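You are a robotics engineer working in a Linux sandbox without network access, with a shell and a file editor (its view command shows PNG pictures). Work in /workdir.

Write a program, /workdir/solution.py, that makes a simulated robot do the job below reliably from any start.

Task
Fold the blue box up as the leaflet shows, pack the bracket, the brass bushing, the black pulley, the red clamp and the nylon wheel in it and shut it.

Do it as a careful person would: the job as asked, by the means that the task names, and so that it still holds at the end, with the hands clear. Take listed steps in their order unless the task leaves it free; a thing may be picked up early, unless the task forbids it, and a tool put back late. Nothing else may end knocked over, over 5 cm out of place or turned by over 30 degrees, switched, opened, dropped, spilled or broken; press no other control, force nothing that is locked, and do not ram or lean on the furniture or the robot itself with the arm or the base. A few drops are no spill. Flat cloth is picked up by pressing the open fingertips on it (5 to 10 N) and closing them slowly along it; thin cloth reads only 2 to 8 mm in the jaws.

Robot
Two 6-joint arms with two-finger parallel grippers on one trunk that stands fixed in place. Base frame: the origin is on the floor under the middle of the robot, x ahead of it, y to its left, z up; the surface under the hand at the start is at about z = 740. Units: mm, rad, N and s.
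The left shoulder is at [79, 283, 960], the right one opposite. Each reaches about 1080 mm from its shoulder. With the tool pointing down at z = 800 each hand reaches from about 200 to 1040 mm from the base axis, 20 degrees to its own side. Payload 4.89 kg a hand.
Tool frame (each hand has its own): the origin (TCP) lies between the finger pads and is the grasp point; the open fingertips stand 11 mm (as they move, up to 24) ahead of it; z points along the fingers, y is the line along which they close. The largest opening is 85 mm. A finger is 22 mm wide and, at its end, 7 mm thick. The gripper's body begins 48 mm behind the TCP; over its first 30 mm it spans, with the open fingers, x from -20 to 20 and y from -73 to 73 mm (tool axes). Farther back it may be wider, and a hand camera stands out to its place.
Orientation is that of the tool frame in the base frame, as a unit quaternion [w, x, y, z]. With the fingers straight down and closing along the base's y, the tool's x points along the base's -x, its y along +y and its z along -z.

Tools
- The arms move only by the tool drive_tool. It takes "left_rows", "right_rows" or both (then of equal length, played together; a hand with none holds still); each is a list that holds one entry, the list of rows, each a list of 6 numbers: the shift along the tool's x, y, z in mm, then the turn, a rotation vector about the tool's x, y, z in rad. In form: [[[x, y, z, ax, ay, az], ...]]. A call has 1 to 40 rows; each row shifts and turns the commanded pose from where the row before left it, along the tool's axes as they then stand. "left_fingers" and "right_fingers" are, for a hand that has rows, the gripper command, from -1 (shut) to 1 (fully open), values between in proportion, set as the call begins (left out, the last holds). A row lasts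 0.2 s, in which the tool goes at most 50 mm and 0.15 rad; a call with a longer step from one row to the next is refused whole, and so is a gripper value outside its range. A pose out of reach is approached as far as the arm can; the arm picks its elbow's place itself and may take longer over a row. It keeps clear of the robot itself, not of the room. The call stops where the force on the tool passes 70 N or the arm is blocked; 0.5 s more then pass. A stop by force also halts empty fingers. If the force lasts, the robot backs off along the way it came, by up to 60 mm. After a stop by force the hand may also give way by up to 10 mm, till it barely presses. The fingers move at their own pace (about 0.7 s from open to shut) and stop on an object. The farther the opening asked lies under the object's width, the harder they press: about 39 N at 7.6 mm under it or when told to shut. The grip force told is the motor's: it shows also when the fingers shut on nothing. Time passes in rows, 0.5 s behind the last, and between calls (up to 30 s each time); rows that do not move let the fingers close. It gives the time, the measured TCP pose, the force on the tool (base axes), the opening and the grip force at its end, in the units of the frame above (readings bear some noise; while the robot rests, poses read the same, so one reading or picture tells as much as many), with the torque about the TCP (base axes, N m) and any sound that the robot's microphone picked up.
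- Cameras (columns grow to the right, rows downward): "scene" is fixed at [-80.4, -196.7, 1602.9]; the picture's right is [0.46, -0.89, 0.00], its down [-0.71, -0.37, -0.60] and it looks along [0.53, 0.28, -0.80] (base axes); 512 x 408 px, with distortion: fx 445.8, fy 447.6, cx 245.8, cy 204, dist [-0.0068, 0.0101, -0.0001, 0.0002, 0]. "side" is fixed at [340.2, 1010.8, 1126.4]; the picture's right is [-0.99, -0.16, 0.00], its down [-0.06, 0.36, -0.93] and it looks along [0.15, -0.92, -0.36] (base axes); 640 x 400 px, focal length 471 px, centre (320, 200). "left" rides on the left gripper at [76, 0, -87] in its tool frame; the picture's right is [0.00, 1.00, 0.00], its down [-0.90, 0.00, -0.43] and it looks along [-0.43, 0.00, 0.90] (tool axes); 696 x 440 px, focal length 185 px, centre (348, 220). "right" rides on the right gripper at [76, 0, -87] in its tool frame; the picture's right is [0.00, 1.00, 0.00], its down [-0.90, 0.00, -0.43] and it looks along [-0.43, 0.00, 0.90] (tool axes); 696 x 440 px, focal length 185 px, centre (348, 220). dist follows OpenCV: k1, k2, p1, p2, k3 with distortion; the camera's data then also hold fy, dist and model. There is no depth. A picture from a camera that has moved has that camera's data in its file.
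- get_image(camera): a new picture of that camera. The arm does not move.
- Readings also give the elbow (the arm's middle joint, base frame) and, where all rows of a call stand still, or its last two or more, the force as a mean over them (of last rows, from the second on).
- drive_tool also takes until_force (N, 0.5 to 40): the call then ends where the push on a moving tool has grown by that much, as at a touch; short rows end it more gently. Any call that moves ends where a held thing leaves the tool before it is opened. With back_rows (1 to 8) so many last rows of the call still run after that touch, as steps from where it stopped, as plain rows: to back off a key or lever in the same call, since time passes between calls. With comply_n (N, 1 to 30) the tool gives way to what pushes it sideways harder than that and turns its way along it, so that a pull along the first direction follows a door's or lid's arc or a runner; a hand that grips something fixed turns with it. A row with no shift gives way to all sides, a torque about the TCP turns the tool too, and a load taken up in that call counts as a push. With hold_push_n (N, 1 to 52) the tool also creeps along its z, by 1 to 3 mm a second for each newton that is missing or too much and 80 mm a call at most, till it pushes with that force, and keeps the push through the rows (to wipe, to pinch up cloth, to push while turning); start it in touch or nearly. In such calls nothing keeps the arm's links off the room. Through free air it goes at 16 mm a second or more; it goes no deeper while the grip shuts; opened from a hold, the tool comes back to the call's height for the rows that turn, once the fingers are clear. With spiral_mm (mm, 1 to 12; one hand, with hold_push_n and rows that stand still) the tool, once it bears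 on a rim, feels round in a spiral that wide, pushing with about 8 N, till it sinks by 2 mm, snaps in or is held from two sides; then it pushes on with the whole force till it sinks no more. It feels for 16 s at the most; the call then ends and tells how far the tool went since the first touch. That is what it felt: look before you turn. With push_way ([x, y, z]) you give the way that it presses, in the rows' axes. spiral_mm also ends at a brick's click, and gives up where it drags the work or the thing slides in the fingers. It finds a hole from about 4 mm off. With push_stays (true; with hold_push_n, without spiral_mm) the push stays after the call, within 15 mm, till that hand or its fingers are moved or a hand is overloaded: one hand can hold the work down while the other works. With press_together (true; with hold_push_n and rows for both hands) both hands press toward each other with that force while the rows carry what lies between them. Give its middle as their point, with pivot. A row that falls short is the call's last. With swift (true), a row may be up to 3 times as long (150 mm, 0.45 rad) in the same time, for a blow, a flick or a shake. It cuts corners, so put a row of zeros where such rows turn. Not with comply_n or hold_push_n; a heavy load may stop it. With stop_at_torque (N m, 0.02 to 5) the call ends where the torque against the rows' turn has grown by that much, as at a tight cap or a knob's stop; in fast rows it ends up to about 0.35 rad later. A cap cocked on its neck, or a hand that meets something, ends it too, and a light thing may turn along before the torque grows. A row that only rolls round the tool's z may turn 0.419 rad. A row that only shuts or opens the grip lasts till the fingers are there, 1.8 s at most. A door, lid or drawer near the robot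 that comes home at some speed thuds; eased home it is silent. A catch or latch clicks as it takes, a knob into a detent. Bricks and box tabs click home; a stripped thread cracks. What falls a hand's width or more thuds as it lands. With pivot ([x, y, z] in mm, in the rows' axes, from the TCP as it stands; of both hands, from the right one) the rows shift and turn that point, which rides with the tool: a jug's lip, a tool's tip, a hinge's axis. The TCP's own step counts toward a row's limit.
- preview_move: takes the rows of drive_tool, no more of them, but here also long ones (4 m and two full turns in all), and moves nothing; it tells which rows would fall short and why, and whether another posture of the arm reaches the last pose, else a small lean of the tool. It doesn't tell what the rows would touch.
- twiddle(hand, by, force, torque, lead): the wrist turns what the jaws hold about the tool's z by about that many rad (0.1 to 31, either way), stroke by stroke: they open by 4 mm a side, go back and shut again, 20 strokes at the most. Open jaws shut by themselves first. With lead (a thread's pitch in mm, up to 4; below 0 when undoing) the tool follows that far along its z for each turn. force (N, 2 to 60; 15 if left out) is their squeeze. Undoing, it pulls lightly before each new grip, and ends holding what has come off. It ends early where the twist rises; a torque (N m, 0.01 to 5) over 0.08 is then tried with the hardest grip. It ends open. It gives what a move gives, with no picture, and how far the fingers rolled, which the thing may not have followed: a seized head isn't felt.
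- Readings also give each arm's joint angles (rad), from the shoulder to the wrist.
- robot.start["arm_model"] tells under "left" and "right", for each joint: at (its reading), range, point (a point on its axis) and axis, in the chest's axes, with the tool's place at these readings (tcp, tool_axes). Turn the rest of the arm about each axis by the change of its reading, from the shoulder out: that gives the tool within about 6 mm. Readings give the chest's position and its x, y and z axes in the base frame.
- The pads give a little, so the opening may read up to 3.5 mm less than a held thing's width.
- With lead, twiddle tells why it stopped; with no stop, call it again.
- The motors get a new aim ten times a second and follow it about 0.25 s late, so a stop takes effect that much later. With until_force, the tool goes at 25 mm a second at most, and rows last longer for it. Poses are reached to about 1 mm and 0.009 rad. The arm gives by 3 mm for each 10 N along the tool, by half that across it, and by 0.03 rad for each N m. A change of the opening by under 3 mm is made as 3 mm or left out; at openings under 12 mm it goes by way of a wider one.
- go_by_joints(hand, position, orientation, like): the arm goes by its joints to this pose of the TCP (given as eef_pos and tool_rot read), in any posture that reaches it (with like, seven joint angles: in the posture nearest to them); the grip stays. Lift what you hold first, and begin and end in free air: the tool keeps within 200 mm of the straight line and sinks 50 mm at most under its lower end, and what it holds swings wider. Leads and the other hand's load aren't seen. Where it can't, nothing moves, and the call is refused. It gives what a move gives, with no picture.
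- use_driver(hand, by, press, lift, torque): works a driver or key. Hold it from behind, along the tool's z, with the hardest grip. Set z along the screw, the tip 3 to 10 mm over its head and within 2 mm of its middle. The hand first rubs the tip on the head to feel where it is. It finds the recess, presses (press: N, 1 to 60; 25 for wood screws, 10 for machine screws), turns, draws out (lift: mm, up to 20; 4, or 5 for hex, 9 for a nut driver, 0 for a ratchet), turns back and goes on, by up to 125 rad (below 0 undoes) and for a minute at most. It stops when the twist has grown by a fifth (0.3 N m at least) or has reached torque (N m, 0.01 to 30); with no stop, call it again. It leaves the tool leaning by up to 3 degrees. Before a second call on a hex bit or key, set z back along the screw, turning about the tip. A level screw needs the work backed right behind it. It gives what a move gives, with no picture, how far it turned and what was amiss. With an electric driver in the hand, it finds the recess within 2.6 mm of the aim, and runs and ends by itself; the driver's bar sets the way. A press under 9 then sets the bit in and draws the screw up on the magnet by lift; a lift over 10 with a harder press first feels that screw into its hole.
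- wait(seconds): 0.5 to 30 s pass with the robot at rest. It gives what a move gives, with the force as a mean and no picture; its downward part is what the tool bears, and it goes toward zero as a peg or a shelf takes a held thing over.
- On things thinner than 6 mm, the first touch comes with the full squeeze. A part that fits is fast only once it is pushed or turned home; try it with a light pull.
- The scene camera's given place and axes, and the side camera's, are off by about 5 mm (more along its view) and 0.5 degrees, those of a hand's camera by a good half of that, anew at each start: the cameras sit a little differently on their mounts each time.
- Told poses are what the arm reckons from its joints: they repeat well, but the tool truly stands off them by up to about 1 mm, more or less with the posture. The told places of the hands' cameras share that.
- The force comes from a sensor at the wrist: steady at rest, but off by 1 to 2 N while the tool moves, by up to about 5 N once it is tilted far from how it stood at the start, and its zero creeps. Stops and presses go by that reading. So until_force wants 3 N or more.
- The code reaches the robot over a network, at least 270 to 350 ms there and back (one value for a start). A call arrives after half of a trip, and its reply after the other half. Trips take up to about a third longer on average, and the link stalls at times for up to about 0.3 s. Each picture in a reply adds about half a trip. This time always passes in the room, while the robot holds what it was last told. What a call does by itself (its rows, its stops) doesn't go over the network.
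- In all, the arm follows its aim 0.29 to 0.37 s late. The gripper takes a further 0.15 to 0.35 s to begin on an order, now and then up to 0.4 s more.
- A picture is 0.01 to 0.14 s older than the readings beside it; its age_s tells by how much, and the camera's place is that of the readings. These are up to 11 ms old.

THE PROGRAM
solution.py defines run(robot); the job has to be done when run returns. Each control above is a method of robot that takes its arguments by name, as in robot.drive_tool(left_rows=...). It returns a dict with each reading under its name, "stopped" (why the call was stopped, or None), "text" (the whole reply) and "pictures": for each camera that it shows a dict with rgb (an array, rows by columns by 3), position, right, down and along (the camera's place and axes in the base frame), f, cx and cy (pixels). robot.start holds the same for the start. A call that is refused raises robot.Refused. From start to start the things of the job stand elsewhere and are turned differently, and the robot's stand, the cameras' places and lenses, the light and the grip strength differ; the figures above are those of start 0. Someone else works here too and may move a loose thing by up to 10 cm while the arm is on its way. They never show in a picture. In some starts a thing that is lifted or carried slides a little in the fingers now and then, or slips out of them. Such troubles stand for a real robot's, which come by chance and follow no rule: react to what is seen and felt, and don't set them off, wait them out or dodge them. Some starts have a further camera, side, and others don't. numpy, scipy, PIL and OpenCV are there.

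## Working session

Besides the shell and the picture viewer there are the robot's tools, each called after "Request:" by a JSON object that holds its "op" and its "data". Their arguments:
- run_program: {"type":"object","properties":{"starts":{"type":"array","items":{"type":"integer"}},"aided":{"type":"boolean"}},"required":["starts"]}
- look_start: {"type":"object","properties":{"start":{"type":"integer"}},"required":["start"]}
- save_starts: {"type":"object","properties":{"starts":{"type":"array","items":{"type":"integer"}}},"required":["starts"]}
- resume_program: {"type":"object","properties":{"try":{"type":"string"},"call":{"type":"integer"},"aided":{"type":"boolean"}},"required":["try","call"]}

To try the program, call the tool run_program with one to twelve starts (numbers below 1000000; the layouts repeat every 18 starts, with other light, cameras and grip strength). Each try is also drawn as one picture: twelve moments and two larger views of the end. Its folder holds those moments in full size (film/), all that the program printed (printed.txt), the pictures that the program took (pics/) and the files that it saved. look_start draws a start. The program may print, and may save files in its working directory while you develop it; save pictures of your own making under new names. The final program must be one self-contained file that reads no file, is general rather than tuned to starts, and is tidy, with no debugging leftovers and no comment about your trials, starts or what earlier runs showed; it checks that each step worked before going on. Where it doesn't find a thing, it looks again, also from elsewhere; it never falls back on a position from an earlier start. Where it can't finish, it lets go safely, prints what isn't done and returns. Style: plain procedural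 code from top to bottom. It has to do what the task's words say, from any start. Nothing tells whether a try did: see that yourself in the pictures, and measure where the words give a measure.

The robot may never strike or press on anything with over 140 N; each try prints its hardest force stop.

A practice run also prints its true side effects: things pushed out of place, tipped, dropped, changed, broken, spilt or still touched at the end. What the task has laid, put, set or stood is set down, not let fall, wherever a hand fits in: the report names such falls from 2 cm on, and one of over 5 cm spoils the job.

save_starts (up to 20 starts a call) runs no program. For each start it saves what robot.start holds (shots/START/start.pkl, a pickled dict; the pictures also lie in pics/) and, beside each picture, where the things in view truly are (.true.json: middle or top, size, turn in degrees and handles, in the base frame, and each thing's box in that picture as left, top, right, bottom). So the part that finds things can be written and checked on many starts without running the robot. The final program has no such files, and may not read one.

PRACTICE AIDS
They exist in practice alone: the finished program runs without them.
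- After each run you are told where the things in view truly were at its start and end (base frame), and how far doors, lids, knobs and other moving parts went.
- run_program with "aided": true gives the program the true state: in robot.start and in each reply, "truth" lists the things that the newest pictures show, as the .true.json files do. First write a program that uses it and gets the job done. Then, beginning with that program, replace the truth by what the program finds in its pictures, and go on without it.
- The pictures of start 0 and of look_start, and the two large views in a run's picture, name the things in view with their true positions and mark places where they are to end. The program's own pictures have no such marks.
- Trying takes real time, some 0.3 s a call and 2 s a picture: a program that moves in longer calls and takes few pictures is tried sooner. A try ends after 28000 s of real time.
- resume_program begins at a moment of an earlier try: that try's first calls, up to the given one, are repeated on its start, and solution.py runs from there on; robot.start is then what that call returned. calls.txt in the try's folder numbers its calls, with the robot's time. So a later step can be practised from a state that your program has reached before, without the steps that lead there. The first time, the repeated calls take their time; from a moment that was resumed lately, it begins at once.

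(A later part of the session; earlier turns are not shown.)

```bash
cd /workdir && cat src/d_move.py src/e_room.py
```

```text
# ---------------------------------------------------------------- moving the arms
# A tool pose is a pair: the TCP's position and the tool's axes, both in the base frame.
DOWN = np.diag([-1.0, 1.0, -1.0])
OTHER = {'left': 'right', 'right': 'left'}
OUTWARD = {'left': 1, 'right': -1}
TCP, CAMERA, SHUT_TIP = (0, 0, 0), (76, 0, -87), (0, 0, 24)
FULL_OPENING = 85
WRIST_BEHIND = 242
NEAREST, FARTHEST = 300, 905  # of a wrist from its arm's base axis
BODY_FRONT = 175


def tip_ahead(opening):
    """How far the fingertips stand ahead of the TCP."""
    return 24 - 53.8 * (0.996 - np.cos(np.arcsin(opening / 114.3 - 0.087)))


def at(point, axes, tip=SHUT_TIP):
    """The tool pose that puts a point of the tool at a point of the box frame, with axes given in that frame."""
    axes = rz(job.pose[3]) @ axes
    return box_to_base(job.pose, point) - axes @ tip, axes


def over(place, height, axes, tip=SHUT_TIP):
    """The tool pose that puts a point of the tool so high over a place on the table, with axes in the base frame."""
    return np.array([place[0], place[1], job.pose[2] + height]) - axes @ tip, axes


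def reading(hand):
    w, x, y, z = job.reply[hand + '_tool_rot']
    return np.array(job.reply[hand + '_eef_pos'], float), Rotation.from_quat([x, y, z, w]).as_matrix()


def wrist_place(hand, pose):
    """The wrist's distance from the arm's base axis, and the tool's yaw at which the last joint is centred."""
    x, y = (pose[0] - WRIST_BEHIND * pose[1][:, 2])[:2] - job.base[hand]
    radius = np.hypot(x, y)
    return radius, np.degrees(np.arctan2(y, x) + OUTWARD[hand] * np.arcsin(min(1, 134 / radius)))


def lean_and_yaw(hand, pose):
    """A tool's axes as a lean (rotation vector, degrees) and a yaw that keeps within the last joint's range."""
    axis = np.cross(-UP, pose[1][:, 2])
    lean = axis / (np.linalg.norm(axis) + 1e-12) * np.degrees(np.arctan2(np.linalg.norm(axis), -pose[1][2, 2]))
    upright = turn(lean, -1) @ pose[1] @ DOWN
    middle = wrist_place(hand, pose)[1]
    return np.array([*lean, middle + wrap(np.degrees(np.arctan2(upright[1, 0], upright[0, 0])) - middle)])


def glide(hand, start, end, step):
    """Poses from one pose to another, a row apart."""
    first, last = lean_and_yaw(hand, start), lean_and_yaw(hand, end)
    angle = np.linalg.norm((last - first)[:3]) + abs(last[3] - first[3])
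    count = int(max(np.linalg.norm(end[0] - start[0]) / step, angle / 8.4) + 0.999) or 1
    return [(position, turn(angles[:3], 1) @ rz(angles[3]) @ DOWN) for position, angles in zip(
        np.linspace(start[0], end[0], count + 1)[1:], np.linspace(first, last, count + 1)[1:])]


def drive(**arguments):
    try:
        job.reply = job.robot.drive_tool(**arguments)
    except job.robot.Refused as refusal:
        raise Trouble(f'a move was refused: {refusal}')
    job.clicks += str(job.reply.get('heard')).count('click')


def play(paths, **options):
    """Drive the hands through their poses. Returns whether a guarded move ended at a touch."""
    for first in range(0, max(map(len, paths.values())), 40):
        rows = {}
        for hand, path in paths.items():
            poses = [job.aim[hand]] + path[first:first + 40]
            rows[hand + '_rows'] = [[
                [*map(float, axes.T @ (ahead - here)), *map(float, Rotation.from_matrix(axes.T @ turned).as_rotvec())]
                for (here, axes), (ahead, turned) in zip(poses, poses[1:])]]
        drive(**rows, **options)
        job.aim.update({hand: path[first:first + 40][-1] for hand, path in paths.items()})
        if job.reply['stopped'] or any(np.linalg.norm(reading(hand)[0] - job.aim[hand][0]) > 25 for hand in paths):
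            job.aim.update({hand: reading(hand) for hand in paths})
            if 'until_force' in options and job.reply['stopped']:
                return True
            raise Trouble(job.reply['stopped'] or 'a pose was out of reach')
    return False


def move(hand, *poses, step=45, opening=None, rest=1, **options):
    path = [job.aim[hand]]
    for pose in poses:
        path += glide(hand, path[-1], pose, step)
    if opening is not None:
        options[hand + '_fingers'] = 2 * min(opening, FULL_OPENING) / FULL_OPENING - 1
    return play({hand: path[1:] + path[-1:] * rest}, **options)


def travel(hand, *poses, **options):
    """A move that ends in free air, where the readings show whether the commanded pose has drifted."""
    move(hand, *poses, **options)
    (position, axes), (aim, aimed) = reading(hand), job.aim[hand]
    job.aim[hand] = (position if np.linalg.norm(position - aim) > 1.5 else aim,
                     axes if Rotation.from_matrix(axes.T @ aimed).magnitude() > 0.009 else aimed)


def descend(hand, pose):
    """The last stretch down to something, slowly and guarded."""
    if move(hand, pose, step=5, until_force=7):
        raise Trouble('something lies in the way of the fingers')


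def press(hand, force, way=-UP, stays=False):
    """Press along a way of the base frame till the force is there. With stays, it lasts until the hand is moved."""
    position, axes = job.aim[hand]
    for _ in range(3):
        drive(**{hand + '_rows': [[[0.0] * 6] * 7]}, hold_push_n=force, push_way=[*map(float, axes.T @ way)],
              **({'push_stays': True} if stays else {}))
        felt = max(0, -way @ job.reply[hand + '_wrist_force'])
        job.aim[hand] = position + way * ((reading(hand)[0] - position) @ way + 0.3 * felt), axes
        if job.reply['stopped']:
            raise Trouble(job.reply['stopped'])
        if felt > 0.8 * force:
            return


def height_of(hand, tip):
    position, axes = reading(hand)
    return (position + axes @ tip)[2] - job.pose[2]


def rise(hand, height, step=45):
    """Draw back along the fingers until their tips are at least so high over the table."""
    position, axes = job.aim[hand]
    if height_of(hand, SHUT_TIP) < height - 3:
        way = axes[:, 2] / axes[2, 2] if axes[2, 2] < -0.7 else UP
        travel(hand, (position + way * (height - height_of(hand, SHUT_TIP)), axes), step=step)


def park(*hands):
    """Take hands up and out to their own sides."""
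    for hand in hands:
        aside = np.array([480, 500 * OUTWARD[hand], 1080.0])
        if np.linalg.norm(job.aim[hand][0] - aside) > 10:
            rise(hand, 160)
            travel(hand, (aside, DOWN))


def look(hand, *poses):
    if poses:
        travel(hand, *poses, opening=FULL_OPENING, rest=2)
    return make_view(hand, job.robot.get_image(camera=hand)['pictures'][hand])


# ---------------------------------------------------------------- looking round
# Where a camera looks straight down from (x, y, z, yaw): a first round, and one for what that didn't show.
VIEWPOINTS = (
    {'left': [(520, 330, 1150, 60), (640, 200, 1150, 0), (560, 100, 1150, -90)],
     'right': [(520, -100, 1150, -60), (620, -100, 1150, 0), (560, 60, 1150, 90)]},
    {'left': [(480, 180, 1130, -40), (720, 160, 1200, 30)],
     'right': [(700, -250, 1150, -30), (680, -150, 1170, 60), (460, -220, 1100, 20)]},
)


def look_round(viewpoints):
    views = []
    for hand, points in viewpoints.items():
        park(OTHER[hand], hand)
        for *position, yaw in points:
            axes = rz(yaw) @ ry(25) @ DOWN
            views.append(look(hand, (position - axes @ CAMERA, axes)))
    park('right')
    return views


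def locate_box(views, step=8):
    pose = climb(lambda pose: box_score(views, pose, job.folds), job.pose, [step, step, 0, step / 4], 3)[0]
    pose, agreeing = fit_box(views, pose)
    if agreeing < 25:
        raise Trouble('the box is not where it was')
    job.pose = pose


def measure(views, creases, step=8):
    """Locate the box anew and measure the named creases, first roughly and then finely."""
    for offsets in (np.arange(-180, 181, 6), np.arange(-9, 10)):
        for name in creases:
            angles = np.clip(job.folds.get(name, 0) + offsets, -60 * (name == 'back wall'), 120)
            job.folds[name] = fold_angle(views, name, np.unique(angles))
        locate_box(views, step)


def survey():
    """Find the box and every part; the first time also the table, and how the cameras sit on their mounts."""
    for viewpoints in VIEWPOINTS:
        views = look_round(viewpoints)
        if job.room is None:
            job.pose, agreeing = fit_box(views, find_blank(views, TABLE_HEIGHT), calibrate=True)
            if agreeing < 200:
                continue
            map_table(views)
        measure(views, ['back wall'] * bool(job.locked), step=24)
        if viewpoints is VIEWPOINTS[0]:
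            job.places = {name: job.places[name] for name in job.packed}
        for name in PARTS:
            place = None if name in job.places else find_part(views, name, (job.inside > 6) & (job.room > 8))
            if place is not None:
                job.places[name] = place
        if len(job.places) == len(PARTS):
            return
    raise Trouble('not found: ' + ', '.join(name for name in PARTS if name not in job.places))


def inspect(hand, y, *creases):
    """Look at the box from above, locate it anew and measure the named creases."""
    rise(hand, 130)
    park(OTHER[hand])
    measure([look(hand, at((56, y, 215 + 40 * sin(max(job.folds.get('back wall', 0), 0))), DOWN, TCP))], creases)


def calibrate():
    """Look at the flat blank from several heights and sides, to learn exactly how each camera sits on its mount."""
    views = []
    for hand, y in (('left', 130), ('right', -20)):
        park(OTHER[hand])
        side = OUTWARD[hand]
        views += [look(hand, at((x, y, z), axes, TCP)) for x, z, axes in (
            (56, 215, DOWN), (30, 90, rz(-80 * side) @ DOWN), (20, 150, rz(60 * side) @ ry(25) @ DOWN),
            (30, 90, DOWN))]
    job.pose = fit_box(views, job.pose, calibrate=True)[0]


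# ---------------------------------------------------------------- taking and setting down parts
def clearance(points, name):
    """How far points on the table lie from the other parts."""
    return np.min([np.linalg.norm(points - place[:2], axis=-1) - PARTS[other].length / (2 if PARTS[other].round else 1.75)
                   for other, place in job.places.items() if other != name], axis=0)


def best_grip(hand, name, place, leans=(0,), turnable=False):
    """The yaw and lean in reach that keep the hand clearest when it takes a part at this place, or None."""
    part, grips = PARTS[name], []
    half = (part.length if part.round else part.width) / 2 + 16
    for yaw in np.arange(-180, 180, 10) if part.round or turnable else (place[2], place[2] + 180):
        fingers, links, lens = (place[:2] + np.array(points) @ rz(yaw)[:2, :2].T for points in (
            [(x, y) for x in (-11, 0, 11) for y in (-half, half)], [(0, -73), (0, 73)], [(-100, 0), (45, 0)]))
        walls = np.abs(np.abs(base_to_box(job.pose, np.c_[links, [0, 0]]))[:, :2].max(1) - 85).min()
        merit = (4 * min(clearance(fingers, name).min(), read_map(job.room, fingers).min(), 8)
                 + min(read_map(job.room, links).min(), walls if job.locked else 25, 25)
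                 + min(read_map(job.room, lens).min(), 25) - abs(wrap(yaw - job.pose[3])) / 20)
        for lean in leans:
            radius, middle = wrist_place(hand, over(place, 0, rz(yaw) @ ry(lean) @ DOWN))
            if NEAREST < radius < FARTHEST and abs(wrap(yaw - middle)) < 160 and links[:, 0].min() > BODY_FRONT:
                grips.append((merit - 3 * abs(lean), yaw, lean))
    return max(grips)[1:] if grips else None


def holding(name, place, height, grip):
    """The tool pose that holds a part with its foot so high over a place."""
    yaw, lean = grip
    return over(place, height + 5 + 11 * abs(sin(lean)), rz(yaw) @ ry(lean) @ DOWN, (0, 0, tip_ahead(PARTS[name].width)))


def way_round(hand, start, end):
    """A point to go by, so that the way from one place to another keeps clear of bulky things and in reach."""
    points = np.vstack([(start[:2] + end[:2]) / 2, GRID[::8, ::8].reshape(-1, 2)])
    share = np.linspace(0, 1, 12)[:, None, None]
    ways = np.concatenate([place[:2] + (points - place[:2]) * share for place in (start, end)])
    radius = np.linalg.norm(ways - job.base[hand], axis=2)
    tight = np.maximum(np.maximum(100 - read_map(job.room, ways), NEAREST + 10 - radius), 0).mean(0)
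    length = np.linalg.norm(points - start[:2], axis=1) + np.linalg.norm(points - end[:2], axis=1)
    return points[np.argmin(length * (1 + tight / 8))]


def take(hand, name, leans=(0,)):
    """Look at a part from close by, grip it and lift it a little. Returns the grip's yaw and lean."""
    part = PARTS[name]
    park(OTHER[hand])
    rise(hand, 160)
    shift = np.inf
    for _ in range(4):
        place = job.places[name]
        grip = best_grip(hand, name, place, leans)
        if grip is None:
            raise Trouble(f'the {name} is out of reach')
        if shift < 8:
            break
        rise(hand, 100)
        detour = way_round(hand, job.aim[hand][0], place)
        view = look(hand, holding(name, detour, 130, (grip[0], 0)), holding(name, place, 130, grip),
                    holding(name, place, 55, grip))
        for other in [name] + [other for other in PARTS if other not in job.packed and other != name]:
            near = np.linalg.norm(GRID - job.places[other][:2], axis=2) < (130 if other == name else 30)
            seen = find_part([view], other, near & (job.inside > 0) & (job.room > 8))
            if seen is not None:
                job.places[other] = seen
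            elif other == name:
                raise Trouble(f'the {name} is not where it was')
        shift = np.linalg.norm(job.places[name][:2] - place[:2])
    travel(hand, holding(name, place, 55, grip), holding(name, place, 25, grip),
           opening=(part.length if part.round else part.width) + 18, rest=2)
    descend(hand, holding(name, place, 0, grip))
    move(hand, opening=0, rest=4)
    job.held = hand, name
    travel(hand, holding(name, place, 28, grip), step=15)
    check_grip()
    return grip


def check_grip():
    hand, name = job.held
    if job.reply[hand + '_grip_width'] < 12:
        job.held = None
        raise Trouble(f'the {name} is not in the fingers')


def set_down():
    """Lower the held part until it stands, let go and rise."""
    hand, name = job.held
    position, axes = job.aim[hand]
    if job.reply[hand + '_grip_width'] >= 12:
        move(hand, (position - UP * (height_of(hand, SHUT_TIP) + 2), axes), step=4, until_force=4)
    job.held = None
    move(hand, opening=job.reply[hand + '_grip_width'] + 12, rest=4)
    rise(hand, 100)


def put_aside(name, spots):
    """Carry a part to the nearest of the spots on the map that has room for it."""
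    leans = (0, 12, -12, 24, -24)
    hand = 'right' if best_grip('right', name, job.places[name], leans) else 'left'
    grip = take(hand, name, leans)
    start = job.places[name]
    crowded = np.maximum(50 - clearance(GRID, name), 0) + np.maximum(100 - job.room, 0) + np.maximum(50 - job.inside, 0)
    cost = np.linalg.norm(GRID - start[:2], axis=2) + 12 * crowded
    reach = FARTHEST - 20 + WRIST_BEHIND * abs(sin(grip[1]))
    cost[~spots | (np.linalg.norm(GRID - job.base[hand], axis=2) > reach)] = np.inf
    spot = GRID[np.unravel_index(cost.argmin(), cost.shape)]
    turned = best_grip(hand, name, spot, grip[1:], turnable=True)
    if turned is None or np.isinf(cost.min()):
        raise Trouble(f'no place to put the {name}')
    travel(hand, holding(name, way_round(hand, start, spot), 28, grip), holding(name, spot, 28, turned),
           holding(name, spot, 8, turned), step=30)
    check_grip()
    set_down()
    job.places[name] = np.array([*spot, start[2] + turned[0] - grip[0]])


# ---------------------------------------------------------------- making room
# In the box frame: where fingers must find the table, the rim of what blank and fingers sweep, where the wrists go.
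TOUCHED = [(x * side, y) for side in (-1, 1) for x, y in ((152, -48), (152, 48), (140, 200), (140, 266),
                                                          (48, -204), (48, 353))]
SWEPT = np.array([(x * side, y) for side in (-1, 1) for x, y in (
    (52, -222), (90, -195), (142, -145), (160, -100), (170, -50), (170, 0), (170, 50), (160, 120), (158, 195),
    (160, 270), (130, 310), (75, 345), (52, 372))[::side]], float)
WRISTS = {'left': [(-157, 0), (157, 0), (-145, 233), (145, 233), (0, 359), (86, 390), (86, -100), (0, 200)],
          'right': [(0, -209), (125, -120), (-125, -120), (45, 125), (56, 40), (0, -300)]}


def choose_place():
    """The pose for the blank that leaves the widest margins to table edge, obstacles and the arms' limits."""
    middles = np.stack(np.meshgrid(np.arange(340, 760, 4), np.arange(-160, 300, 8)), -1).reshape(-1, 1, 2)
    parts = np.array([place[:2] for place in job.places.values()])
    choices = []
    for yaw in range(-48, 49, 3):
        axes = rz(yaw)[:2, :2]
        margins = [read_map(job.inside, middles + TOUCHED @ axes.T), read_map(job.room, middles + SWEPT @ axes.T) - 4]
        for hand, points in WRISTS.items():
            radius = np.linalg.norm(middles + points @ axes.T - job.base[hand], axis=2)
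            margins += [radius - NEAREST, FARTHEST - 25 - radius]
        x, y = np.moveaxis((parts - middles) @ axes, 2, 0)
        cost = (np.maximum(22 - np.hstack(margins).min(1), 0) ** 2 + 20 * ((np.abs(x) < 200) & (y > -255)).sum(1)
                + 0.1 * np.linalg.norm(middles[:, 0] - job.pose[:2], axis=1) + abs(yaw) / 2 + abs(yaw - job.pose[3]) / 2)
        choices.append((cost.min(), *middles[cost.argmin(), 0], job.pose[2], yaw))
    return np.array(min(choices)[1:])


def slide_path():
    """Poses of the box from where it is to its place, first away from any obstacle that it would graze."""
    rim = np.vstack([face for face in panel_faces({}, 500 * UP).values()])
    rim = np.vstack([rim, (rim + np.roll(rim, 1, 0)) / 2])
    goal = np.array([*job.goal[:2], job.pose[2], job.pose[3] + wrap(job.goal[3] - job.pose[3])])
    count = int(max(np.linalg.norm((goal - job.pose)[:2]) / 9, abs(goal[3] - job.pose[3]) / 1.5)) + 2
    paths = []
    for away in range(0, 81, 16):
        first = np.array([*box_to_base(job.pose, (-away, 0, 0)), job.pose[3]])
        path = np.vstack([np.linspace(job.pose, first, away // 8 + 1)[:-1], np.linspace(first, goal, count)])
        room = min(read_map(job.room, box_to_base(pose, rim)).min() for pose in path[away // 8 + 1:])
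        paths.append((min(room, 16) - away / 100, away, path))
    return max(paths, key=lambda choice: choice[0])[2]


def slide_box():
    """Press on both ends of the blank with the shut fingers and slide it towards its place.

    The fingers creep over the card as they go, so they have to shift and turn farther than the card does."""
    park('left', 'right')
    front = -40 if job.folds.get('front wall') else -115
    for hand, y, axes, tip in (('left', 260, ry(15) @ DOWN, (-11, 0, 24)), ('right', front, DOWN, SHUT_TIP)):
        x = max((0, 40, -40),
                key=lambda x: min(read_map(job.inside, box_to_base(job.pose, (x, y, 0))), 50) - abs(x) / 9)
        travel(hand, at((x, y, 150), axes, tip), at((x, y, 33), axes, tip), opening=0)
        descend(hand, at((x, y, 9), axes, tip))
        press(hand, 10)
    job.pose[2] += height_of('right', SHUT_TIP) - CARD
    job.felt = True
    middle, paths = (0, (260 + front) / 2, 0), {hand: [] for hand in OTHER}
    pivot = box_to_base(job.pose, middle)
    for pose in slide_path():
        shift, angle = (box_to_base(pose, middle) - pivot) / 0.73, (pose[3] - job.pose[3]) / 0.66
        for hand, (position, axes) in job.aim.items():
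            paths[hand].append((pivot + shift + rz(angle) @ (position - pivot), rz(angle) @ axes))
        if np.linalg.norm(shift) + 4 * abs(angle) > 220:
            break
    play(paths)
    job.pose = pose
    rise('left', 40)
    rise('right', 40)
    park('right')
    locate_box([look('left', at((56, 100, 260), DOWN, TCP))], step=24)


def off_place():
    return np.linalg.norm((job.pose - job.goal)[:2]) + 4 * abs(wrap(job.pose[3] - job.goal[3]))


def make_room():
    """Put aside the parts that are in the way or out of the packing hand's reach, and slide the box to its place."""
    if job.goal is None:
        job.goal = choose_place()
    flat = not job.folds.get('back wall')
    rim = np.c_[SWEPT, np.zeros(len(SWEPT))]
    zone = distance_to(draw(job.room.shape, [cells(box_to_base(pose, rim)) for pose in slide_path()]) > 0)
    behind = (GRID - job.goal[:2]) @ rz(job.goal[3])[:2, 1]
    reach = np.linalg.norm(GRID - job.base['right'], axis=2)
    spots = (zone > 50) & (behind < -15) & (job.inside > 25) & (job.room > 50)
    spots &= (reach > NEAREST + 40) & (reach < FARTHEST - 40) & (GRID[..., 0] > BODY_FRONT + 80)
    for name in sorted(set(PARTS) - job.packed, key=lambda name: (not PARTS[name].round, name)):
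        place = job.places[name]
        in_way = read_map(zone, place) < PARTS[name].length / 2 + 8 or read_map(behind, place) > 0
        if flat and in_way or best_grip('right', name, place) is None:
            put_aside(name, spots)
    if flat and (off_place() > 25 or not job.felt):
        for _ in range(6):
            slide_box()
            if off_place() < 10:
                return
        if off_place() > 25:
            raise Trouble('the box does not slide to its place')
```

```bash
cd /workdir && cat src/f_fold.py
```

```text
# ---------------------------------------------------------------- folding
def hold(hand, x, y, force, lean=30, height=CARD):
    """Hold the box down with shut fingers, the hand leaning out to its own side.

    A raised lid is brought down to the table for this; the tray then rocks up, and the back wall keeps its crease."""
    side = OUTWARD[hand]
    axes, tip = rx(-lean * side) @ rz(-90 * side) @ DOWN, (11, 0, 24)
    slope = max(job.folds.get('back wall', 0), 0) * (y > BACK_EDGE[1])

    def spot(above, angle):
        return at(BACK_EDGE + rx(angle) @ ((x, y, height) - BACK_EDGE) + UP * above, axes, tip)

    park(OTHER[hand])
    rise(hand, 160)
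    travel(hand, spot(157, slope), spot(25 + slope / 3, slope), opening=0)
    if slope:
        move(hand, *(spot(0, angle) for angle in np.arange(slope + 8, 4, -2.5)))
    descend(hand, spot(3, 0))
    press(hand, force, stays=True)
    if abs(height_of(hand, tip) - height) > 6:
        raise Trouble('the holding hand missed the box')


def across(name, middle, opening, camera_outside=True):
    """Poses for working a crease with the side faces of both fingers, by their distance from it and their height."""
    _, crease, way, _ = PANELS[name]
    hinge, way = np.array([crease[0], crease[1] or middle, 0]), np.array([*way, 0])
    axes = rz(np.degrees(np.arctan2(way[1], way[0])) + 180 * camera_outside) @ DOWN
    tip = (-11 if camera_outside else 11, 0, tip_ahead(opening))

    def spot(distance, height, lean=0):
        return at(hinge + way * distance + UP * height, turn(np.cross(UP, way), lean) @ axes, tip)

    return spot


def find_table(hand, spot, distance, opening):
    """Set the fingertips on the table beside the card. Returns their height there."""
    travel(hand, spot(distance, 160), spot(distance, 30), opening=opening)
    descend(hand, spot(distance, 3))
    press(hand, 5)
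    height = height_of(hand, (0, 0, tip_ahead(opening)))
    if not -2.5 < height < 2:
        raise Trouble('the fingers did not find the table beside the card')
    return height - 0.1


def lift_edge(hand, spot, length, opening):
    """Raise a flat panel by pushing on its edge: once to start the crease, then again from below."""
    table = find_table(hand, spot, length + 5, opening)
    move(hand, *(spot(length + gap, table) for gap in (1, -1.5, -4, -6, -7.5, -9, -9)),
         *(spot(length * cos(angle) - 9, table + length * sin(angle)) for angle in (6.5, 13, 19.5, 26)), rest=0)
    move(hand, spot(length + 3, table + length * sin(26)), spot(length + 3, table + 4),
         *(spot(length + gap, table + 1) for gap in (2, 2, -2.5, -6)),
         *(spot((length - 6) * cos(angle), min(table + 1 + length * (sin(angle) - sin(7)), length - 12))
           for angle in range(15, 66, 8)), rest=0)


# For each panel that is bent over the blank: where the right hand holds and how it leans, the panel's length, the
# working fingers' opening and radius, how far and how long the panel is bent, and the least angle it has to keep.
CREASES = {
    'left side': ((48, -15), 30, 49, 85, 38, 153, 12, 82),
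    'right side': ((-55, -35), 30, 49, 85, 38, 153, 12, 82),
    'left wing': ((45, 190), 15, 41.5, 60, 31, 163, 6, 89),
    'right wing': ((-30, 172), 21, 41.5, 60, 31, 163, 6, 89),
    'flap': ((0, 180), 15, 44, 85, 33, 125, 0, 55),
}


def crease(name):
    """Bend a panel well past upright, so that it springs back to where it is needed."""
    place, lean, length, opening, radius, bend, seconds, least = CREASES[name]
    of_lid, outward = PANELS[name][0] == 'lid', 10 * ('wing' in name)
    spot = across(name, 234 * of_lid, opening, camera_outside=not name.startswith('right'))
    for _ in range(3):
        if job.folds.get(name, 0) >= least:
            return
        hold('right', *place, 40, lean)
        if job.folds.get(name, 0) < 40:
            lift_edge('left', spot, length, opening)
        else:
            bend = min(bend + (least + 4 - job.folds[name]) * 1.5, 170)
            travel('left', spot(length, 160), spot(length, 25), opening=opening)
        move('left', *(spot(radius * cos(angle) + 1.4 * sin(angle), radius * sin(angle) + 1.4 * (1 - cos(angle)),
                            min(outward, (angle - 80) / 4)) for angle in [*np.arange(80, bend, 10), bend]), rest=2)
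        if seconds:
            job.robot.wait(seconds=seconds)
        travel('left', spot(-10, radius - 1, outward), spot(25, radius - 1), spot(25, 80), step=20)
        rise('left', 160 + 60 * of_lid)
        if of_lid:
            rise('right', 110, step=5)
        inspect('left', 60 + 60 * of_lid, *['back wall'] * of_lid, name)
    if job.folds[name] < least:
        raise Trouble(f'the {name} does not stay up')


def swing_ear(hand, name, axes):
    """Sweep an ear round the corner of its side wall with the shut fingers, and stand that wall up again."""
    x, y = np.sign(PANELS[name][3][0])
    wall = job.folds[PANELS[name][0]]
    hinge = np.array([x * (91.5 + 15 * cos(wall)), y * 83.5, 0])

    def behind(angle, height=15):
        along, ahead = np.array([-x * sin(angle), y * cos(angle), 0]), np.array([-x * cos(angle), -y * sin(angle), 0])
        thickness = 1.4 + 11 * abs(ahead @ axes[:, 0]) + 6.5 * abs(ahead @ axes[:, 1])
        return at(hinge + 36 * along - ahead * thickness + UP * height, axes)

    def beside(gap, height):
        return at((x * (99.4 + gap), y * 40, height), axes)

    travel(hand, behind(-42, 130), behind(-42, 80), opening=0)
    move(hand, behind(-42, 25), step=15)
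    move(hand, *map(behind, np.linspace(-42, 149 if y < 0 else 155, 20)))
    job.robot.wait(seconds=3)
    travel(hand, *map(behind, (120, 85, 75)), behind(75, 80))
    if not job.locked:
        travel(hand, beside(22, 80), *(beside(gap, 30) for gap in (22, 6, -1.5, -1.5, 8)), beside(10, 80))
    rise(hand, 130)


def fold_ears(end):
    """Turn in both ears at the front or the back."""
    holder, y = ('left', 64) if end == 'front' else ('right', -20)
    hand, ears = OTHER[holder], [f'{side} {end} ear' for side in ('right', 'left')]
    hold(holder, 0, y, 25)
    for name in ears:
        if job.folds.get(name, 0) < 45:
            swing_ear(hand, name, rz(-90 * OUTWARD[hand]) @ DOWN)
    inspect(hand, 0, *ears)
    for name in ears:
        job.folds[name] = 85 if job.folds[name] > 15 else 0
    if not all(job.folds[name] for name in ears):
        raise Trouble(f'a {end} ear still sticks out')


def pinch(hand, what):
    """Shut the fingers on card, and check that it is between them."""
    move(hand, opening=0, rest=4)
    if not 0.3 < job.reply[hand + '_grip_width'] < 13:
        raise Trouble(f'the {what} is not in the fingers')


def tipped(tilt, point, axes):
    """A tool pose that rides with the tray as it tips forward on its front edge, or back on its back edge."""
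    edge = FRONT_EDGE if tilt > 0 else BACK_EDGE
    return at(edge + rx(tilt) @ (point - edge), rx(tilt) @ axes, TCP)


def on_wall(tilt, back=0):
    return tipped(tilt, (0, -83, 40 + back), DOWN)


def roll_front_wall():
    """Raise the front wall, roll the inner wall over the ears and push it home."""
    spot = across('front wall', 0, FULL_OPENING)

    def over_ears(angle, back=0):
        radius = 22 + angle / 12
        return spot(back + 1.4 * cos(angle) - radius * sin(angle), 50.4 + radius * cos(angle) + 1.4 * sin(angle))

    hold('left', 0, 74, 40)
    if job.folds.get('front wall', 0) < 25:
        table = find_table('right', spot, 111.5, FULL_OPENING)
        move('right', *(spot(distance, table) for distance in (107.5, 105, 103, 101, 99.5, 99.5)),
             *(spot(52.5 + 47 * cos(angle), table + 54 * sin(angle)) for angle in np.linspace(7.6, 38, 5)))
        move('right', spot(109.5, 30), spot(109.5, table + 4), spot(108.5, table + 1))
        move('right', spot(103.5, table + 1), spot(100.5, table + 2),
             *(spot(98 * cos(angle), 98 * sin(angle) - 5) for angle in np.linspace(12.5, 50, 7)), rest=0)
        move('right', spot(30, 70), spot(0, 72), step=12)
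    else:
        travel('right', spot(75, 160), spot(75, 30), opening=FULL_OPENING)
        move('right', spot(25, 30), spot(3, 40), spot(3, 60), spot(0, 72), step=10)
    job.folds.update({'front wall': 60, 'wall top': 50, 'inner wall': 50})
    move('right', *map(over_ears, (10, 20, 30, 30, 40, 50, 60, 60, 70, 70)))
    # Pressed past upright, the wall levers the ears inwards; eased back, it lets them out from under the inner wall.
    move('right', over_ears(70, 3), over_ears(70, 6), rest=3)
    move('right', over_ears(80, 5), over_ears(90, 4), rest=2)
    if move('right', spot(-44, 50), spot(-52, 45), spot(-53, 35), spot(-51, 22), step=5, until_force=25):
        raise Trouble('the inner wall is caught on an ear')
    press('left', 50, stays=True)
    move('right', *(at((0, y, z), rx(-15) @ rz(90) @ DOWN, (11, 0, 11)) for y, z in ((-48, 14), (-58, 9))), step=3)
    for force in (15, 22, 30):
        press('right', force, way=-rz(job.pose[3])[:, 1])
    position, axes = job.aim['right']
    travel('right', *((position + rz(job.pose[3]) @ (0, 28, z), axes) for z in (3, 90)), step=15)
    inspect('right', 0, 'front wall')


def lock_front_wall():
    """Fold the front wall and press its tabs into their slots."""
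    if job.folds.get('front wall', 0) < 80:
        roll_front_wall()
    if job.folds['front wall'] < 80:
        raise Trouble('the front wall does not stay up')
    axes = rz(90) @ DOWN
    for x in (0, -50, 50):
        travel('right', at((x, -83, 110), axes), at((x, -83, 60), axes), opening=0)
        for force in (8, 28):
            press('right', force)
        home = job.clicks >= 2 or height_of('right', SHUT_TIP) < 52.3
        rise('right', 110)
        if home:
            break
        travel('right', on_wall(0, 95), on_wall(0, 50), opening=34)
        descend('right', on_wall(0, -9))
        pinch('right', 'front wall')
        move('right', opening=34, rest=4)
        rise('right', 110)
    else:
        raise Trouble('the tabs are not in their slots')
    job.folds.update({name: 90 for name in ('wall top', 'inner wall', 'left front ear', 'right front ear')})
    inspect('right', 0, 'front wall', 'left side', 'right side')
    if job.folds['front wall'] < 85:
        raise Trouble('the front wall is not locked')
    job.folds['front wall'] = 90
    job.locked = {'front wall', 'wall top', 'inner wall', 'left side', 'right side'}


def level_tray():
    """Where the box has stayed rocked back, take it by the front wall and stand the tray on the table."""
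    tilt = job.folds['back wall']
    if tilt < -4:
        park('left')
        travel('right', on_wall(tilt, 110), on_wall(tilt, 50), opening=40)
        descend('right', on_wall(tilt))
        pinch('right', 'front wall')
        move('right', *map(on_wall, np.linspace(tilt, 0, 14)))
        move('right', opening=34, rest=4)
        inspect('right', 0, 'back wall')
    if job.folds['back wall'] < -4:
        raise Trouble('the tray does not stand on the table')


def raise_back_wall():
    """Tip the tray forward to hand the lid to the other hand, set it back and crease the back wall upright.

    The wall springs half way back, which leaves the box open."""
    def on_flap(tilt, angle, back=0):
        return tipped(tilt, (0, 86.5, 1.4) + rx(angle) @ (0, 218 + back, 0), rx(angle - 90) @ DOWN)

    inspect('right', 0, 'back wall')
    level_tray()
    start = job.folds['back wall']
    if start >= 28:
        return
    tilts = np.linspace(36 - start, 0, 13)
    travel('right', on_wall(0, 110), on_wall(0, 50), opening=34)
    descend('right', on_wall(0))
    try:
        pinch('right', 'front wall')
        move('right', *map(on_wall, tilts[::-1]))
        travel('left', on_flap(tilts[0], start, 85), opening=70)
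        move('left', on_flap(tilts[0], start), step=15)
        pinch('left', 'lid')
        play({'right': [on_wall(tilt) for tilt in tilts], 'left': [on_flap(tilt, 36 - tilt) for tilt in tilts]})
        move('left', *(on_flap(0, angle) for angle in range(40, 91, 5)))
        job.robot.wait(seconds=4)
        move('left', *(on_flap(0, angle) for angle in range(85, 39, -5)))
    finally:
        move('left', opening=70, rest=4)
        position, axes = job.aim['left']
        travel('left', (position - 85 * axes[:, 2], axes))
        move('right', on_wall(0), step=3)
        move('right', opening=34, rest=4)
    inspect('right', 0, 'back wall')
    if job.folds['back wall'] < 28:
        raise Trouble('the back wall does not stay up')


# ---------------------------------------------------------------- packing and shutting
def pack(name):
    """Carry a part low to the front of the box, lift it over the wall and stand it in its place."""
    grip = take('right', name)
    start, slot = job.places[name], box_to_base(job.pose, (*PARTS[name].slot, 0))
    detour = way_round('right', start, slot)
    if np.linalg.norm(detour - job.pose[:2]) < 190:
        detour = job.pose[:2] + (start[:2] - job.pose[:2]) * min(190 / np.linalg.norm(start[:2] - job.pose[:2]), 1)
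    outside = job.pose[:2] + (detour - job.pose[:2]) * min(190 / np.linalg.norm(detour - job.pose[:2]), 1)
    square = job.pose[3], 0
    travel('right', holding(name, detour, 28, grip), holding(name, outside, 28, grip),
           holding(name, outside, 64, grip), holding(name, slot, 64, square), step=30)
    check_grip()
    travel('right', holding(name, slot, 28, square), step=20)
    set_down()
    inside = (np.abs((GRID - job.pose[:2]) @ rz(job.pose[3])[:2, :2]) < 75).all(2)
    for pose in (holding(name, slot, 100, square), at((56, 0, 215), DOWN, TCP)):
        place = find_part([look('right', pose)], name, inside)
        if place is not None:
            job.places[name] = place
            job.packed.add(name)
            return
    raise Trouble(f'the {name} is not seen in the box')


def on_lid(elevation, along, above):
    """A point by its distance along the lid from the top of the upright back wall, and above the lid."""
    return (0, 86.5, 50.9) + rx(-elevation) @ (0, -along, above)


def lower_lid():
    """One hand brings the lid over; the other's open fingers bend the flap in and lead it behind the front wall."""
    upright, opening = rz(-90) @ DOWN, 70
    leaning, corner = rx(-40) @ upright, (-11, 0, 24)

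    def behind_wall(angle):
        return at((0, 88 + 212.5 * cos(angle), 212.5 * sin(angle) - 25), upright, corner)

    def behind_lid(elevation, along=75):
        slide = 22 * (elevation < 40)
        return at(on_lid(elevation, along - slide, 1.4) - slide * leaning[:, 0], leaning, corner)

    def astride(elevation, along, back=0):
        axes = rx(22.2 - elevation) @ DOWN
        return at(on_lid(elevation, along, -25) - back * axes[:, 2], axes, (0, -opening / 2, tip_ahead(opening)))

    def backstop(y, z):
        return at((0, y, z), rx(-30) @ upright, corner)

    start = min(job.folds['back wall'], 45) - 5
    hold('right', 0, -83, 15, height=52)
    y, z = 116 + 212.5 * cos(start), 212.5 * sin(start) - 27
    travel('left', at((0, y, 230), upright, corner), at((0, y, z), upright, corner), opening=0)
    move('left', *map(behind_wall, np.arange(90, start - 1, -5)[::-1]))
    move('left', behind_lid(90, 135), behind_lid(90), step=20)
    move('left', *map(behind_lid, range(85, 47, -5)))
    travel('right', at((0, -120, 90), rx(30) @ rz(90) @ DOWN, (11, 0, 24)))
    travel('right', at((0, -160, 200), rx(-4) @ DOWN, (0, -opening / 2, tip_ahead(opening))), opening=opening)
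    move('left', *map(behind_lid, (45, 40, 35, 30, 28)))
    move('right', astride(28, 188, 60), astride(28, 188), astride(25, 188), step=20)
    move('left', backstop(110, 100), backstop(105, 38), backstop(88, 38), step=20)
    move('right', astride(25, 155), step=5)
    move('right', *(astride(elevation, 155) for elevation in (22, 19, 17, 17, 15, 13.5, 12)), step=5)
    move('right', astride(12, 190), step=8)
    move('right', *(astride(elevation, 190) for elevation in (9, 6, 3, 1, 1, 0, -1)), step=8)
    travel('right', astride(-1, 190, 50), step=15)
    travel('left', backstop(130, 60))


def lid_angle():
    """Measure the lid's crease from both sides, after giving it time to spring open."""
    park('left')
    rise('right', 230)
    job.robot.wait(seconds=5)
    views = [look('right', at((x, -40, 240), DOWN, TCP)) for x in (-60, 90)]
    job.folds.update({'back wall': 88, 'flap': 88})
    job.folds['lid'] = fold_angle(views, 'lid', np.arange(0, 97, 3))
    locate_box(views)
    job.folds['lid'] = fold_angle(views, 'lid', np.arange(0, 97, 1))
    return job.folds['lid']


def shut_lid():
    if job.folds.get('lid', 0) < 75:
        inspect('right', 0)
        lower_lid()
    else:
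        hold('right', 0, -60, 10, height=52)
    if lid_angle() < 88:
        raise Trouble('the lid stands open')


# ---------------------------------------------------------------- the job
STEPS = [
    ('measuring the cameras', calibrate),
    ('folding the left side', crease, 'left side'),
    ('folding the right side', crease, 'right side'),
    ('turning in the front ears', fold_ears, 'front'),
    ('locking the front wall', lock_front_wall),
    ('turning in the back ears', fold_ears, 'back'),
    ('raising the back wall', raise_back_wall),
    ('folding the left wing', crease, 'left wing'),
    ('folding the right wing', crease, 'right wing'),
    ('folding the flap', crease, 'flap'),
    ('standing the tray on the table', level_tray),
    *((f'packing the {name}', pack, name) for name in sorted(PARTS, key=lambda name: not PARTS[name].round)),
    ('shutting the lid', shut_lid),
]


def withdraw():
    """Set down what is held, back the fingers out of the work and take both hands aside."""
    for _ in range(2):
        try:
            if job.held:
                set_down()
            for hand in ('right', 'left'):
                rise(hand, 200)
            park('right', 'left')
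            return
        except Trouble as trouble:
            print(f'While withdrawing: {trouble}')


def run(robot):
    job.__dict__.update(
        robot=robot, reply=robot.start, pose=np.array([0.0, 0.0, TABLE_HEIGHT, 0.0]), goal=None, felt=False,
        folds={}, locked=set(), places={}, packed=set(), held=None, clicks=0, room=None, inside=None,
        trim={hand: np.zeros(7) for hand in OTHER},
        base={hand: np.array(robot.start['arm_model'][hand]['point'][0][:2]) for hand in OTHER})
    job.aim = {hand: reading(hand) for hand in OTHER}
    for hand in OTHER:
        rise(hand, 290)
    surveyed = False
    for number, (title, step, *arguments) in enumerate(STEPS):
        for _ in range(4):
            try:
                if not surveyed:
                    survey()
                    make_room()
                    surveyed = True
                step(*arguments)
                break
            except Trouble as trouble:
                print(f'While {title}: {trouble}')
                withdraw()
                surveyed = False
        else:
            print('Not done: ' + ', '.join(left[0] for left in STEPS[number:]))
            return
    withdraw()
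    print('The box is folded, packed and shut.')
```

```bash
cd /workdir && cat tmp/t14.py; echo ------; cat tmp/t13.py; echo -----; cat dev/debug.py; echo ----; cat tmp/sum.sh; cat tmp/ed.py; ls shots | wc -l; cat shots/100/pics/000_right.true.json | head -60
```

```text
import json, pickle, cv2, numpy as np, sys, time, glob, re
sys.path.insert(0, '/workdir'); import solution as S
from numpy import array
np.set_printoptions(precision=2, suppress=True, linewidth=200)
def pic(f):
    d = json.load(open(f + '.json')); d['rgb'] = cv2.imread(f + '.png')[..., ::-1]; return d
crops = []
for d in sorted(glob.glob('runs/05[03]_*')) + sorted(glob.glob('runs/05[4-9]_*')) * 0:
    S.job.__dict__.update(pickle.load(open(d + '/job.pkl', 'rb')))
    log = open(d + '/log.txt').read().split('\n')
    fs = [f[:-4] for f in sorted(glob.glob(d + '/pics/*.png')) if '/000_' not in f]
    pics = [i for i, l in enumerate(log) if ' PIC ' in l]
    assert len(fs) == len(pics)
    first = next(l for l in log if l.startswith('== survey'))
    places = {k: np.array([float(x) for x in v.split(',')]) for k, v in re.findall(r"'([a-z ]+)': array\(\[([^\]]*)\]", first)}
    def share(f, name, place):
        p = pic(f); v = S.make_view(f.split('_')[-1], p)
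        mid = S.project(v, np.array([*place[:2], S.job.pose[2] + 15]))
        if S.sample(v.open, mid[None, None])[0, 0] < 0.5 or np.linalg.norm(place[:2] - v.position[:2]) > 2.2 * (v.position[2] - 755): return np.nan
        m = S.draw(v.open.shape, [cv2.convexHull(S.project(v, s).astype(np.float32))[:, 0] for s in S.part_solids(name, place)])
        m = m + cv2.erode(m, np.ones((3, 3), np.uint8))
        if name == 'brass bushing':
            x, y = np.clip(mid, 24, (672, 416)).astype(int); c = p['rgb'][y - 24:y + 24, x - 24:x + 24, ::-1].copy(); c2 = c.copy()
            c2[v.masks[name][y - 24:y + 24, x - 24:x + 24]] = (255, 0, 255); c2[v.masks['wood'][y - 24:y + 24, x - 24:x + 24]] = (0, 255, 0); crops.append(np.vstack([c, c2]))
        return (m * v.masks[name]).sum() / m.sum()
    print(d)
    for name in S.PARTS:
        far = [share(f, name, places[name]) for f in fs[:6]]
        near = []
        for i, l in enumerate(log):
            if re.match(r'== take \w+ ' + name, l):
                k = max(j for j, q in enumerate(pics) if q < i)
                near.append(share(fs[k], name, np.array([float(x) for x in l[l.index('[') + 1:-1].split()])))
        print(f'  {name:14}', np.array(far), np.array(near))
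while len(crops) % 14: crops.append(crops[0] * 0)
cv2.imwrite('tmp/a.png', cv2.resize(np.vstack([np.hstack(crops[i:i + 14]) for i in range(0, len(crops), 14)]), None, fx=2.4, fy=2.4))
------
import json, pickle, cv2, numpy as np, sys, time
sys.path.insert(0, '/workdir'); import solution as S
def pic(f):
    d = json.load(open(f + '.json')); d['rgb'] = cv2.imread(f + '.png')[..., ::-1]; return d
out = []
for f in sys.argv[2:]:
    p = pic(f); v = S.make_view('right', p)
    im = p['rgb'][..., ::-1].copy(); m = im.copy(); m[v.masks[sys.argv[1]]] = (255, 0, 255); m[v.masks['wood']] = (0, 255, 0)
    out.append(np.hstack([im, m]))
cv2.imwrite('tmp/a.png', np.vstack(out))
-----


# ---- development logging
import traceback as _tb, pickle as _pk
np.set_printoptions(precision=1, suppress=True, linewidth=220)
_f = open('log.txt', 'w', buffering=1); _T = {}; _n = [0]
def L(*a): print(*a, file=_f)
def _where(): return '>'.join(f.name for f in _tb.extract_stack() if f.name in globals() and f.name not in ('run', 'move', 'play', 'drive', 'travel', '_where', 'wrap') and not f.name.startswith('_'))
class _R:
    def __init__(s, r): s.r = r; s.start = r.start; s.Refused = r.Refused
    def wait(s, **k): _n[0] += 1; return s.r.wait(**k)
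    def drive_tool(s, **k):
        _n[0] += 1; r = job.reply = s.r.drive_tool(**k)
        for h in OTHER:
            if h + '_rows' in k:
                p, R = reading(h); w = r[h + '_grip_width']
                L(f"#{_n[0]} {r['t']:.0f}s {_where()} {h[0].upper()}", base_to_box(job.pose, p + R[:, 2] * tip_ahead(w)), 'F', np.array(r[h + '_wrist_force']) @ rz(job.pose[3]), 'w', w, r['stopped'] or '', r.get('heard') or '', 'SHORT' if 'out of reach' in r['text'] else '')
        return r
    def get_image(s, **k):
        _n[0] += 1; g = s.r.get_image(**k); t = g.get('truth') or []
        for x in t['things'] if isinstance(t, dict) else t: _T[x['name']] = x
        L(f'#{_n[0]} PIC', k['camera'], _where()); return g
def _truth():
    b = _T.get('blue box')
    if not b: return ''
    return f"err {job.pose[[0, 1, 3]] - [*b['centre'][:2], b['yaw']]} true " + ' '.join(f"{''.join(w[0] for w in k[9:].split())}={v['now']:.0f}" for k, v in _T.items() if k.startswith('blue box') and abs(v.get('now', 0)) > 1.5)
def _after(name, text):
    f = globals()[name]
    def _g(*a, **k):
        try: return f(*a, **k)
        finally: L('==', name, *[x for x in a if isinstance(x, str)], text(*a))
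    globals()[name] = _g
_pose = lambda *a: f"{job.pose} {_truth()}"
_after('inspect', lambda h, y, *c: f"{[job.folds.get(n) for n in c]} {_pose()}")
_after('lid_angle', lambda: f"{job.folds.get('lid')} {_pose()}")
_after('slide_box', lambda: f"goal {job.goal} {_pose()}")
_after('survey', lambda: f"{_pose()} {job.places}")
_after('calibrate', lambda: f"{_pose()} {job.trim}")
_after('take', lambda h, n, *a: f"{job.places.get(n)}")
STEPS[0] = (STEPS[0][0], calibrate)
def _state(): return {k: v for k, v in job.__dict__.items() if k not in ('robot', 'reply')}
def _snap(k, title, f):
    def _g(*a):
        L('== STEP', k, title, 'after call', _n[0]); _pk.dump((k, _state()), open(f'snap_{_n[0]}.pkl', 'wb')); return f(*a)
    return _g
STEPS = [(s[0], _snap(k, s[0], s[1]), *s[2:]) for k, s in enumerate(STEPS)]
def _resume(robot, state, first, last=99):
    job.__dict__.update(state); job.robot = _R(robot); job.reply = robot.start
    for title, step, *arguments in STEPS[first:last]:
        try: step(*arguments)
        except Trouble as t: print(title, t); L('== TROUBLE', t); return
_run = run
def run(robot):
    try: _run(_R(robot))
    finally: _pk.dump({k: v for k, v in job.__dict__.items() if k not in ('robot', 'reply')}, open('job.pkl', 'wb'))
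----
#!/bin/sh
# summary of a run's log
for d in "$@"; do echo "--- $d"; cat $d/printed.txt | cut -c1-200; grep -E "==|SHORT|thud|click|stopped" $d/log.txt | grep -vE "== (take|STEP|calibrate)|as much as was asked" | sed -E 's/\{.*//; s/ (rbe|lbe|rs|ls|rfe|lfe|fw)=(89|90|91)//g; s/== inspect (left|right) /== /' | cut -c1-150; done
def sub(f, a, b):
    f = '/workdir/src/' + f
    s = open(f).read(); assert s.count(a) == 1, (f, a, s.count(a)); open(f, 'w').write(s.replace(a, b))
58
{"time_s": 0.0, "things": [{"name": "blue box", "centre": [464.0, 230.0, 741.0], "size": [183.0, 173.0, 3.0], "yaw": 29.0, "tilt": 0, "foot_top_z": [740.0, 743.0], "box": [617, 0, 696, 143]}, {"name": "bracket", "centre": [423.0, -68.0, 749.0], "size": [52.0, 36.0, 19.0], "yaw": -111.0, "tilt": 0, "foot_top_z": [740.0, 759.0], "box": [492, 1, 544, 52]}, {"name": "blue box inside", "top": [464.0, 231.0, 743.0], "size": [156.0, 136.0], "yaw": 29.0}, {"name": "brass bushing", "centre": [653.0, -149.0, 750.0], "size": [32.0, 32.0, 20.0], "yaw": -109.0, "tilt": 0, "foot_top_z": [740.0, 760.0], "box": [425, 169, 443, 184]}, {"name": "black pulley", "centre": [352.0, -165.0, 749.0], "size": [44.0, 44.0, 18.0], "yaw": -113.0, "tilt": 0, "foot_top_z": [740.0, 758.0]}, {"name": "red clamp", "centre": [696.0, -88.0, 749.0], "size": [42.0, 26.0, 18.0], "yaw": 130.0, "tilt": 0, "foot_top_z": [740.0, 758.0], "box": [445, 186, 472, 209]}, {"name": "nylon wheel", "centre": [490.0, -217.0, 750.0], "size": [36.0, 36.0, 20.0], "yaw": -98.0, "tilt": 0, "foot_top_z": [740.0, 760.0], "box": [402, 67, 427, 95]}, {"name": "box leaflet", "centre": [783.0, 259.0, 873.0], "size": [420.0, 193.0, 265.0], "yaw": -82.0, "tilt": 0, "foot_top_z": [740.0, 1005.0], "box": [493, 182, 696, 381]}, {"name": "blue box right side", "centre":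 [566.0, 286.0, 741.0], "moves": "turns", "axis": [0.48, -0.88, 0.0], "pivot": [544.0, 274.0, 741.0], "now": 0.0, "shut_open": [90.0, 0.0], "box": [616, 108, 696, 165]}, {"name": "blue box right front ear", "centre": [620.0, 188.0, 741.0], "handles": [[628.0, 166.0, 741.0]], "moves": "turns", "axis": [-0.88, -0.48, 0.0], "pivot": [607.0, 214.0, 741.0], "now": -0.0, "shut_open": [90.0, 0.0], "box": [583, 144, 619, 174]}, {"name": "green work shirt", "centre": [635.0, -494.0, 781.0], "corners": [[495.0, -452.0, 752.0], [621.0, -607.0, 769.0], [775.0, -495.0, 742.0], [640.0, -374.0, 747.0]], "top_z": 881.0, "own_corners": [[499.0, -450.0, 742.0], [635.0, -476.0, 741.0], [549.0, -570.0, 743.0], [565.0, -415.0, 741.0]], "lies_open": 0.13, "neck": [774.0, -503.0, 749.0], "box": [192, 85, 326, 233]}, {"name": "blue box front wall", "centre": [518.0, 133.0, 741.0], "moves": "turns", "axis": [-0.88, -0.48, 0.0], "pivot": [506.0, 154.0, 741.0], "now": -0.0, "shut_open": [90.0, 0.0], "box": [587, 34, 624, 156]}, {"name": "blue box wall top", "centre": [532.0, 108.0, 741.0], "moves": "turns", "axis": [-0.88, -0.48, 0.0], "pivot": [530.0, 111.0, 741.0], "now": -0.0, "shut_open": [90.0, 0.0], "box": [584, 55, 589, 155]}, {"name": "blue box right back ear", "centre": [512.0, 383.0, 741.0], "handles": [[499.0, 399.0, 741.0]], "moves": "turns", "axis": [0.88, 0.48, 0.0], "pivot": [526.0, 359.0, 741.0], "now": 0.0, "shut_open": [90.0, 0.0]}, {"name": "blue box inner wall", "centre": [545.0, 84.0, 741.0], "handles": [[553.0, 70.0, 741.0]], "moves": "turns", "axis": [-0.88, -0.48, 0.0], "pivot": [533.0, 105.0, 741.0], "now": -0.0, "shut_open": [90.0, 0.0], "box": [551, 57, 585, 166]}, {"name": "blue box back wall", "centre": [411.0, 327.0, 741.0], "moves": "turns", "axis": [0.88, 0.48, 0.0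], "pivot": [423.0, 306.0, 741.0], "now": -0.0, "shut_open": [90.0, 0.0]}]}
```

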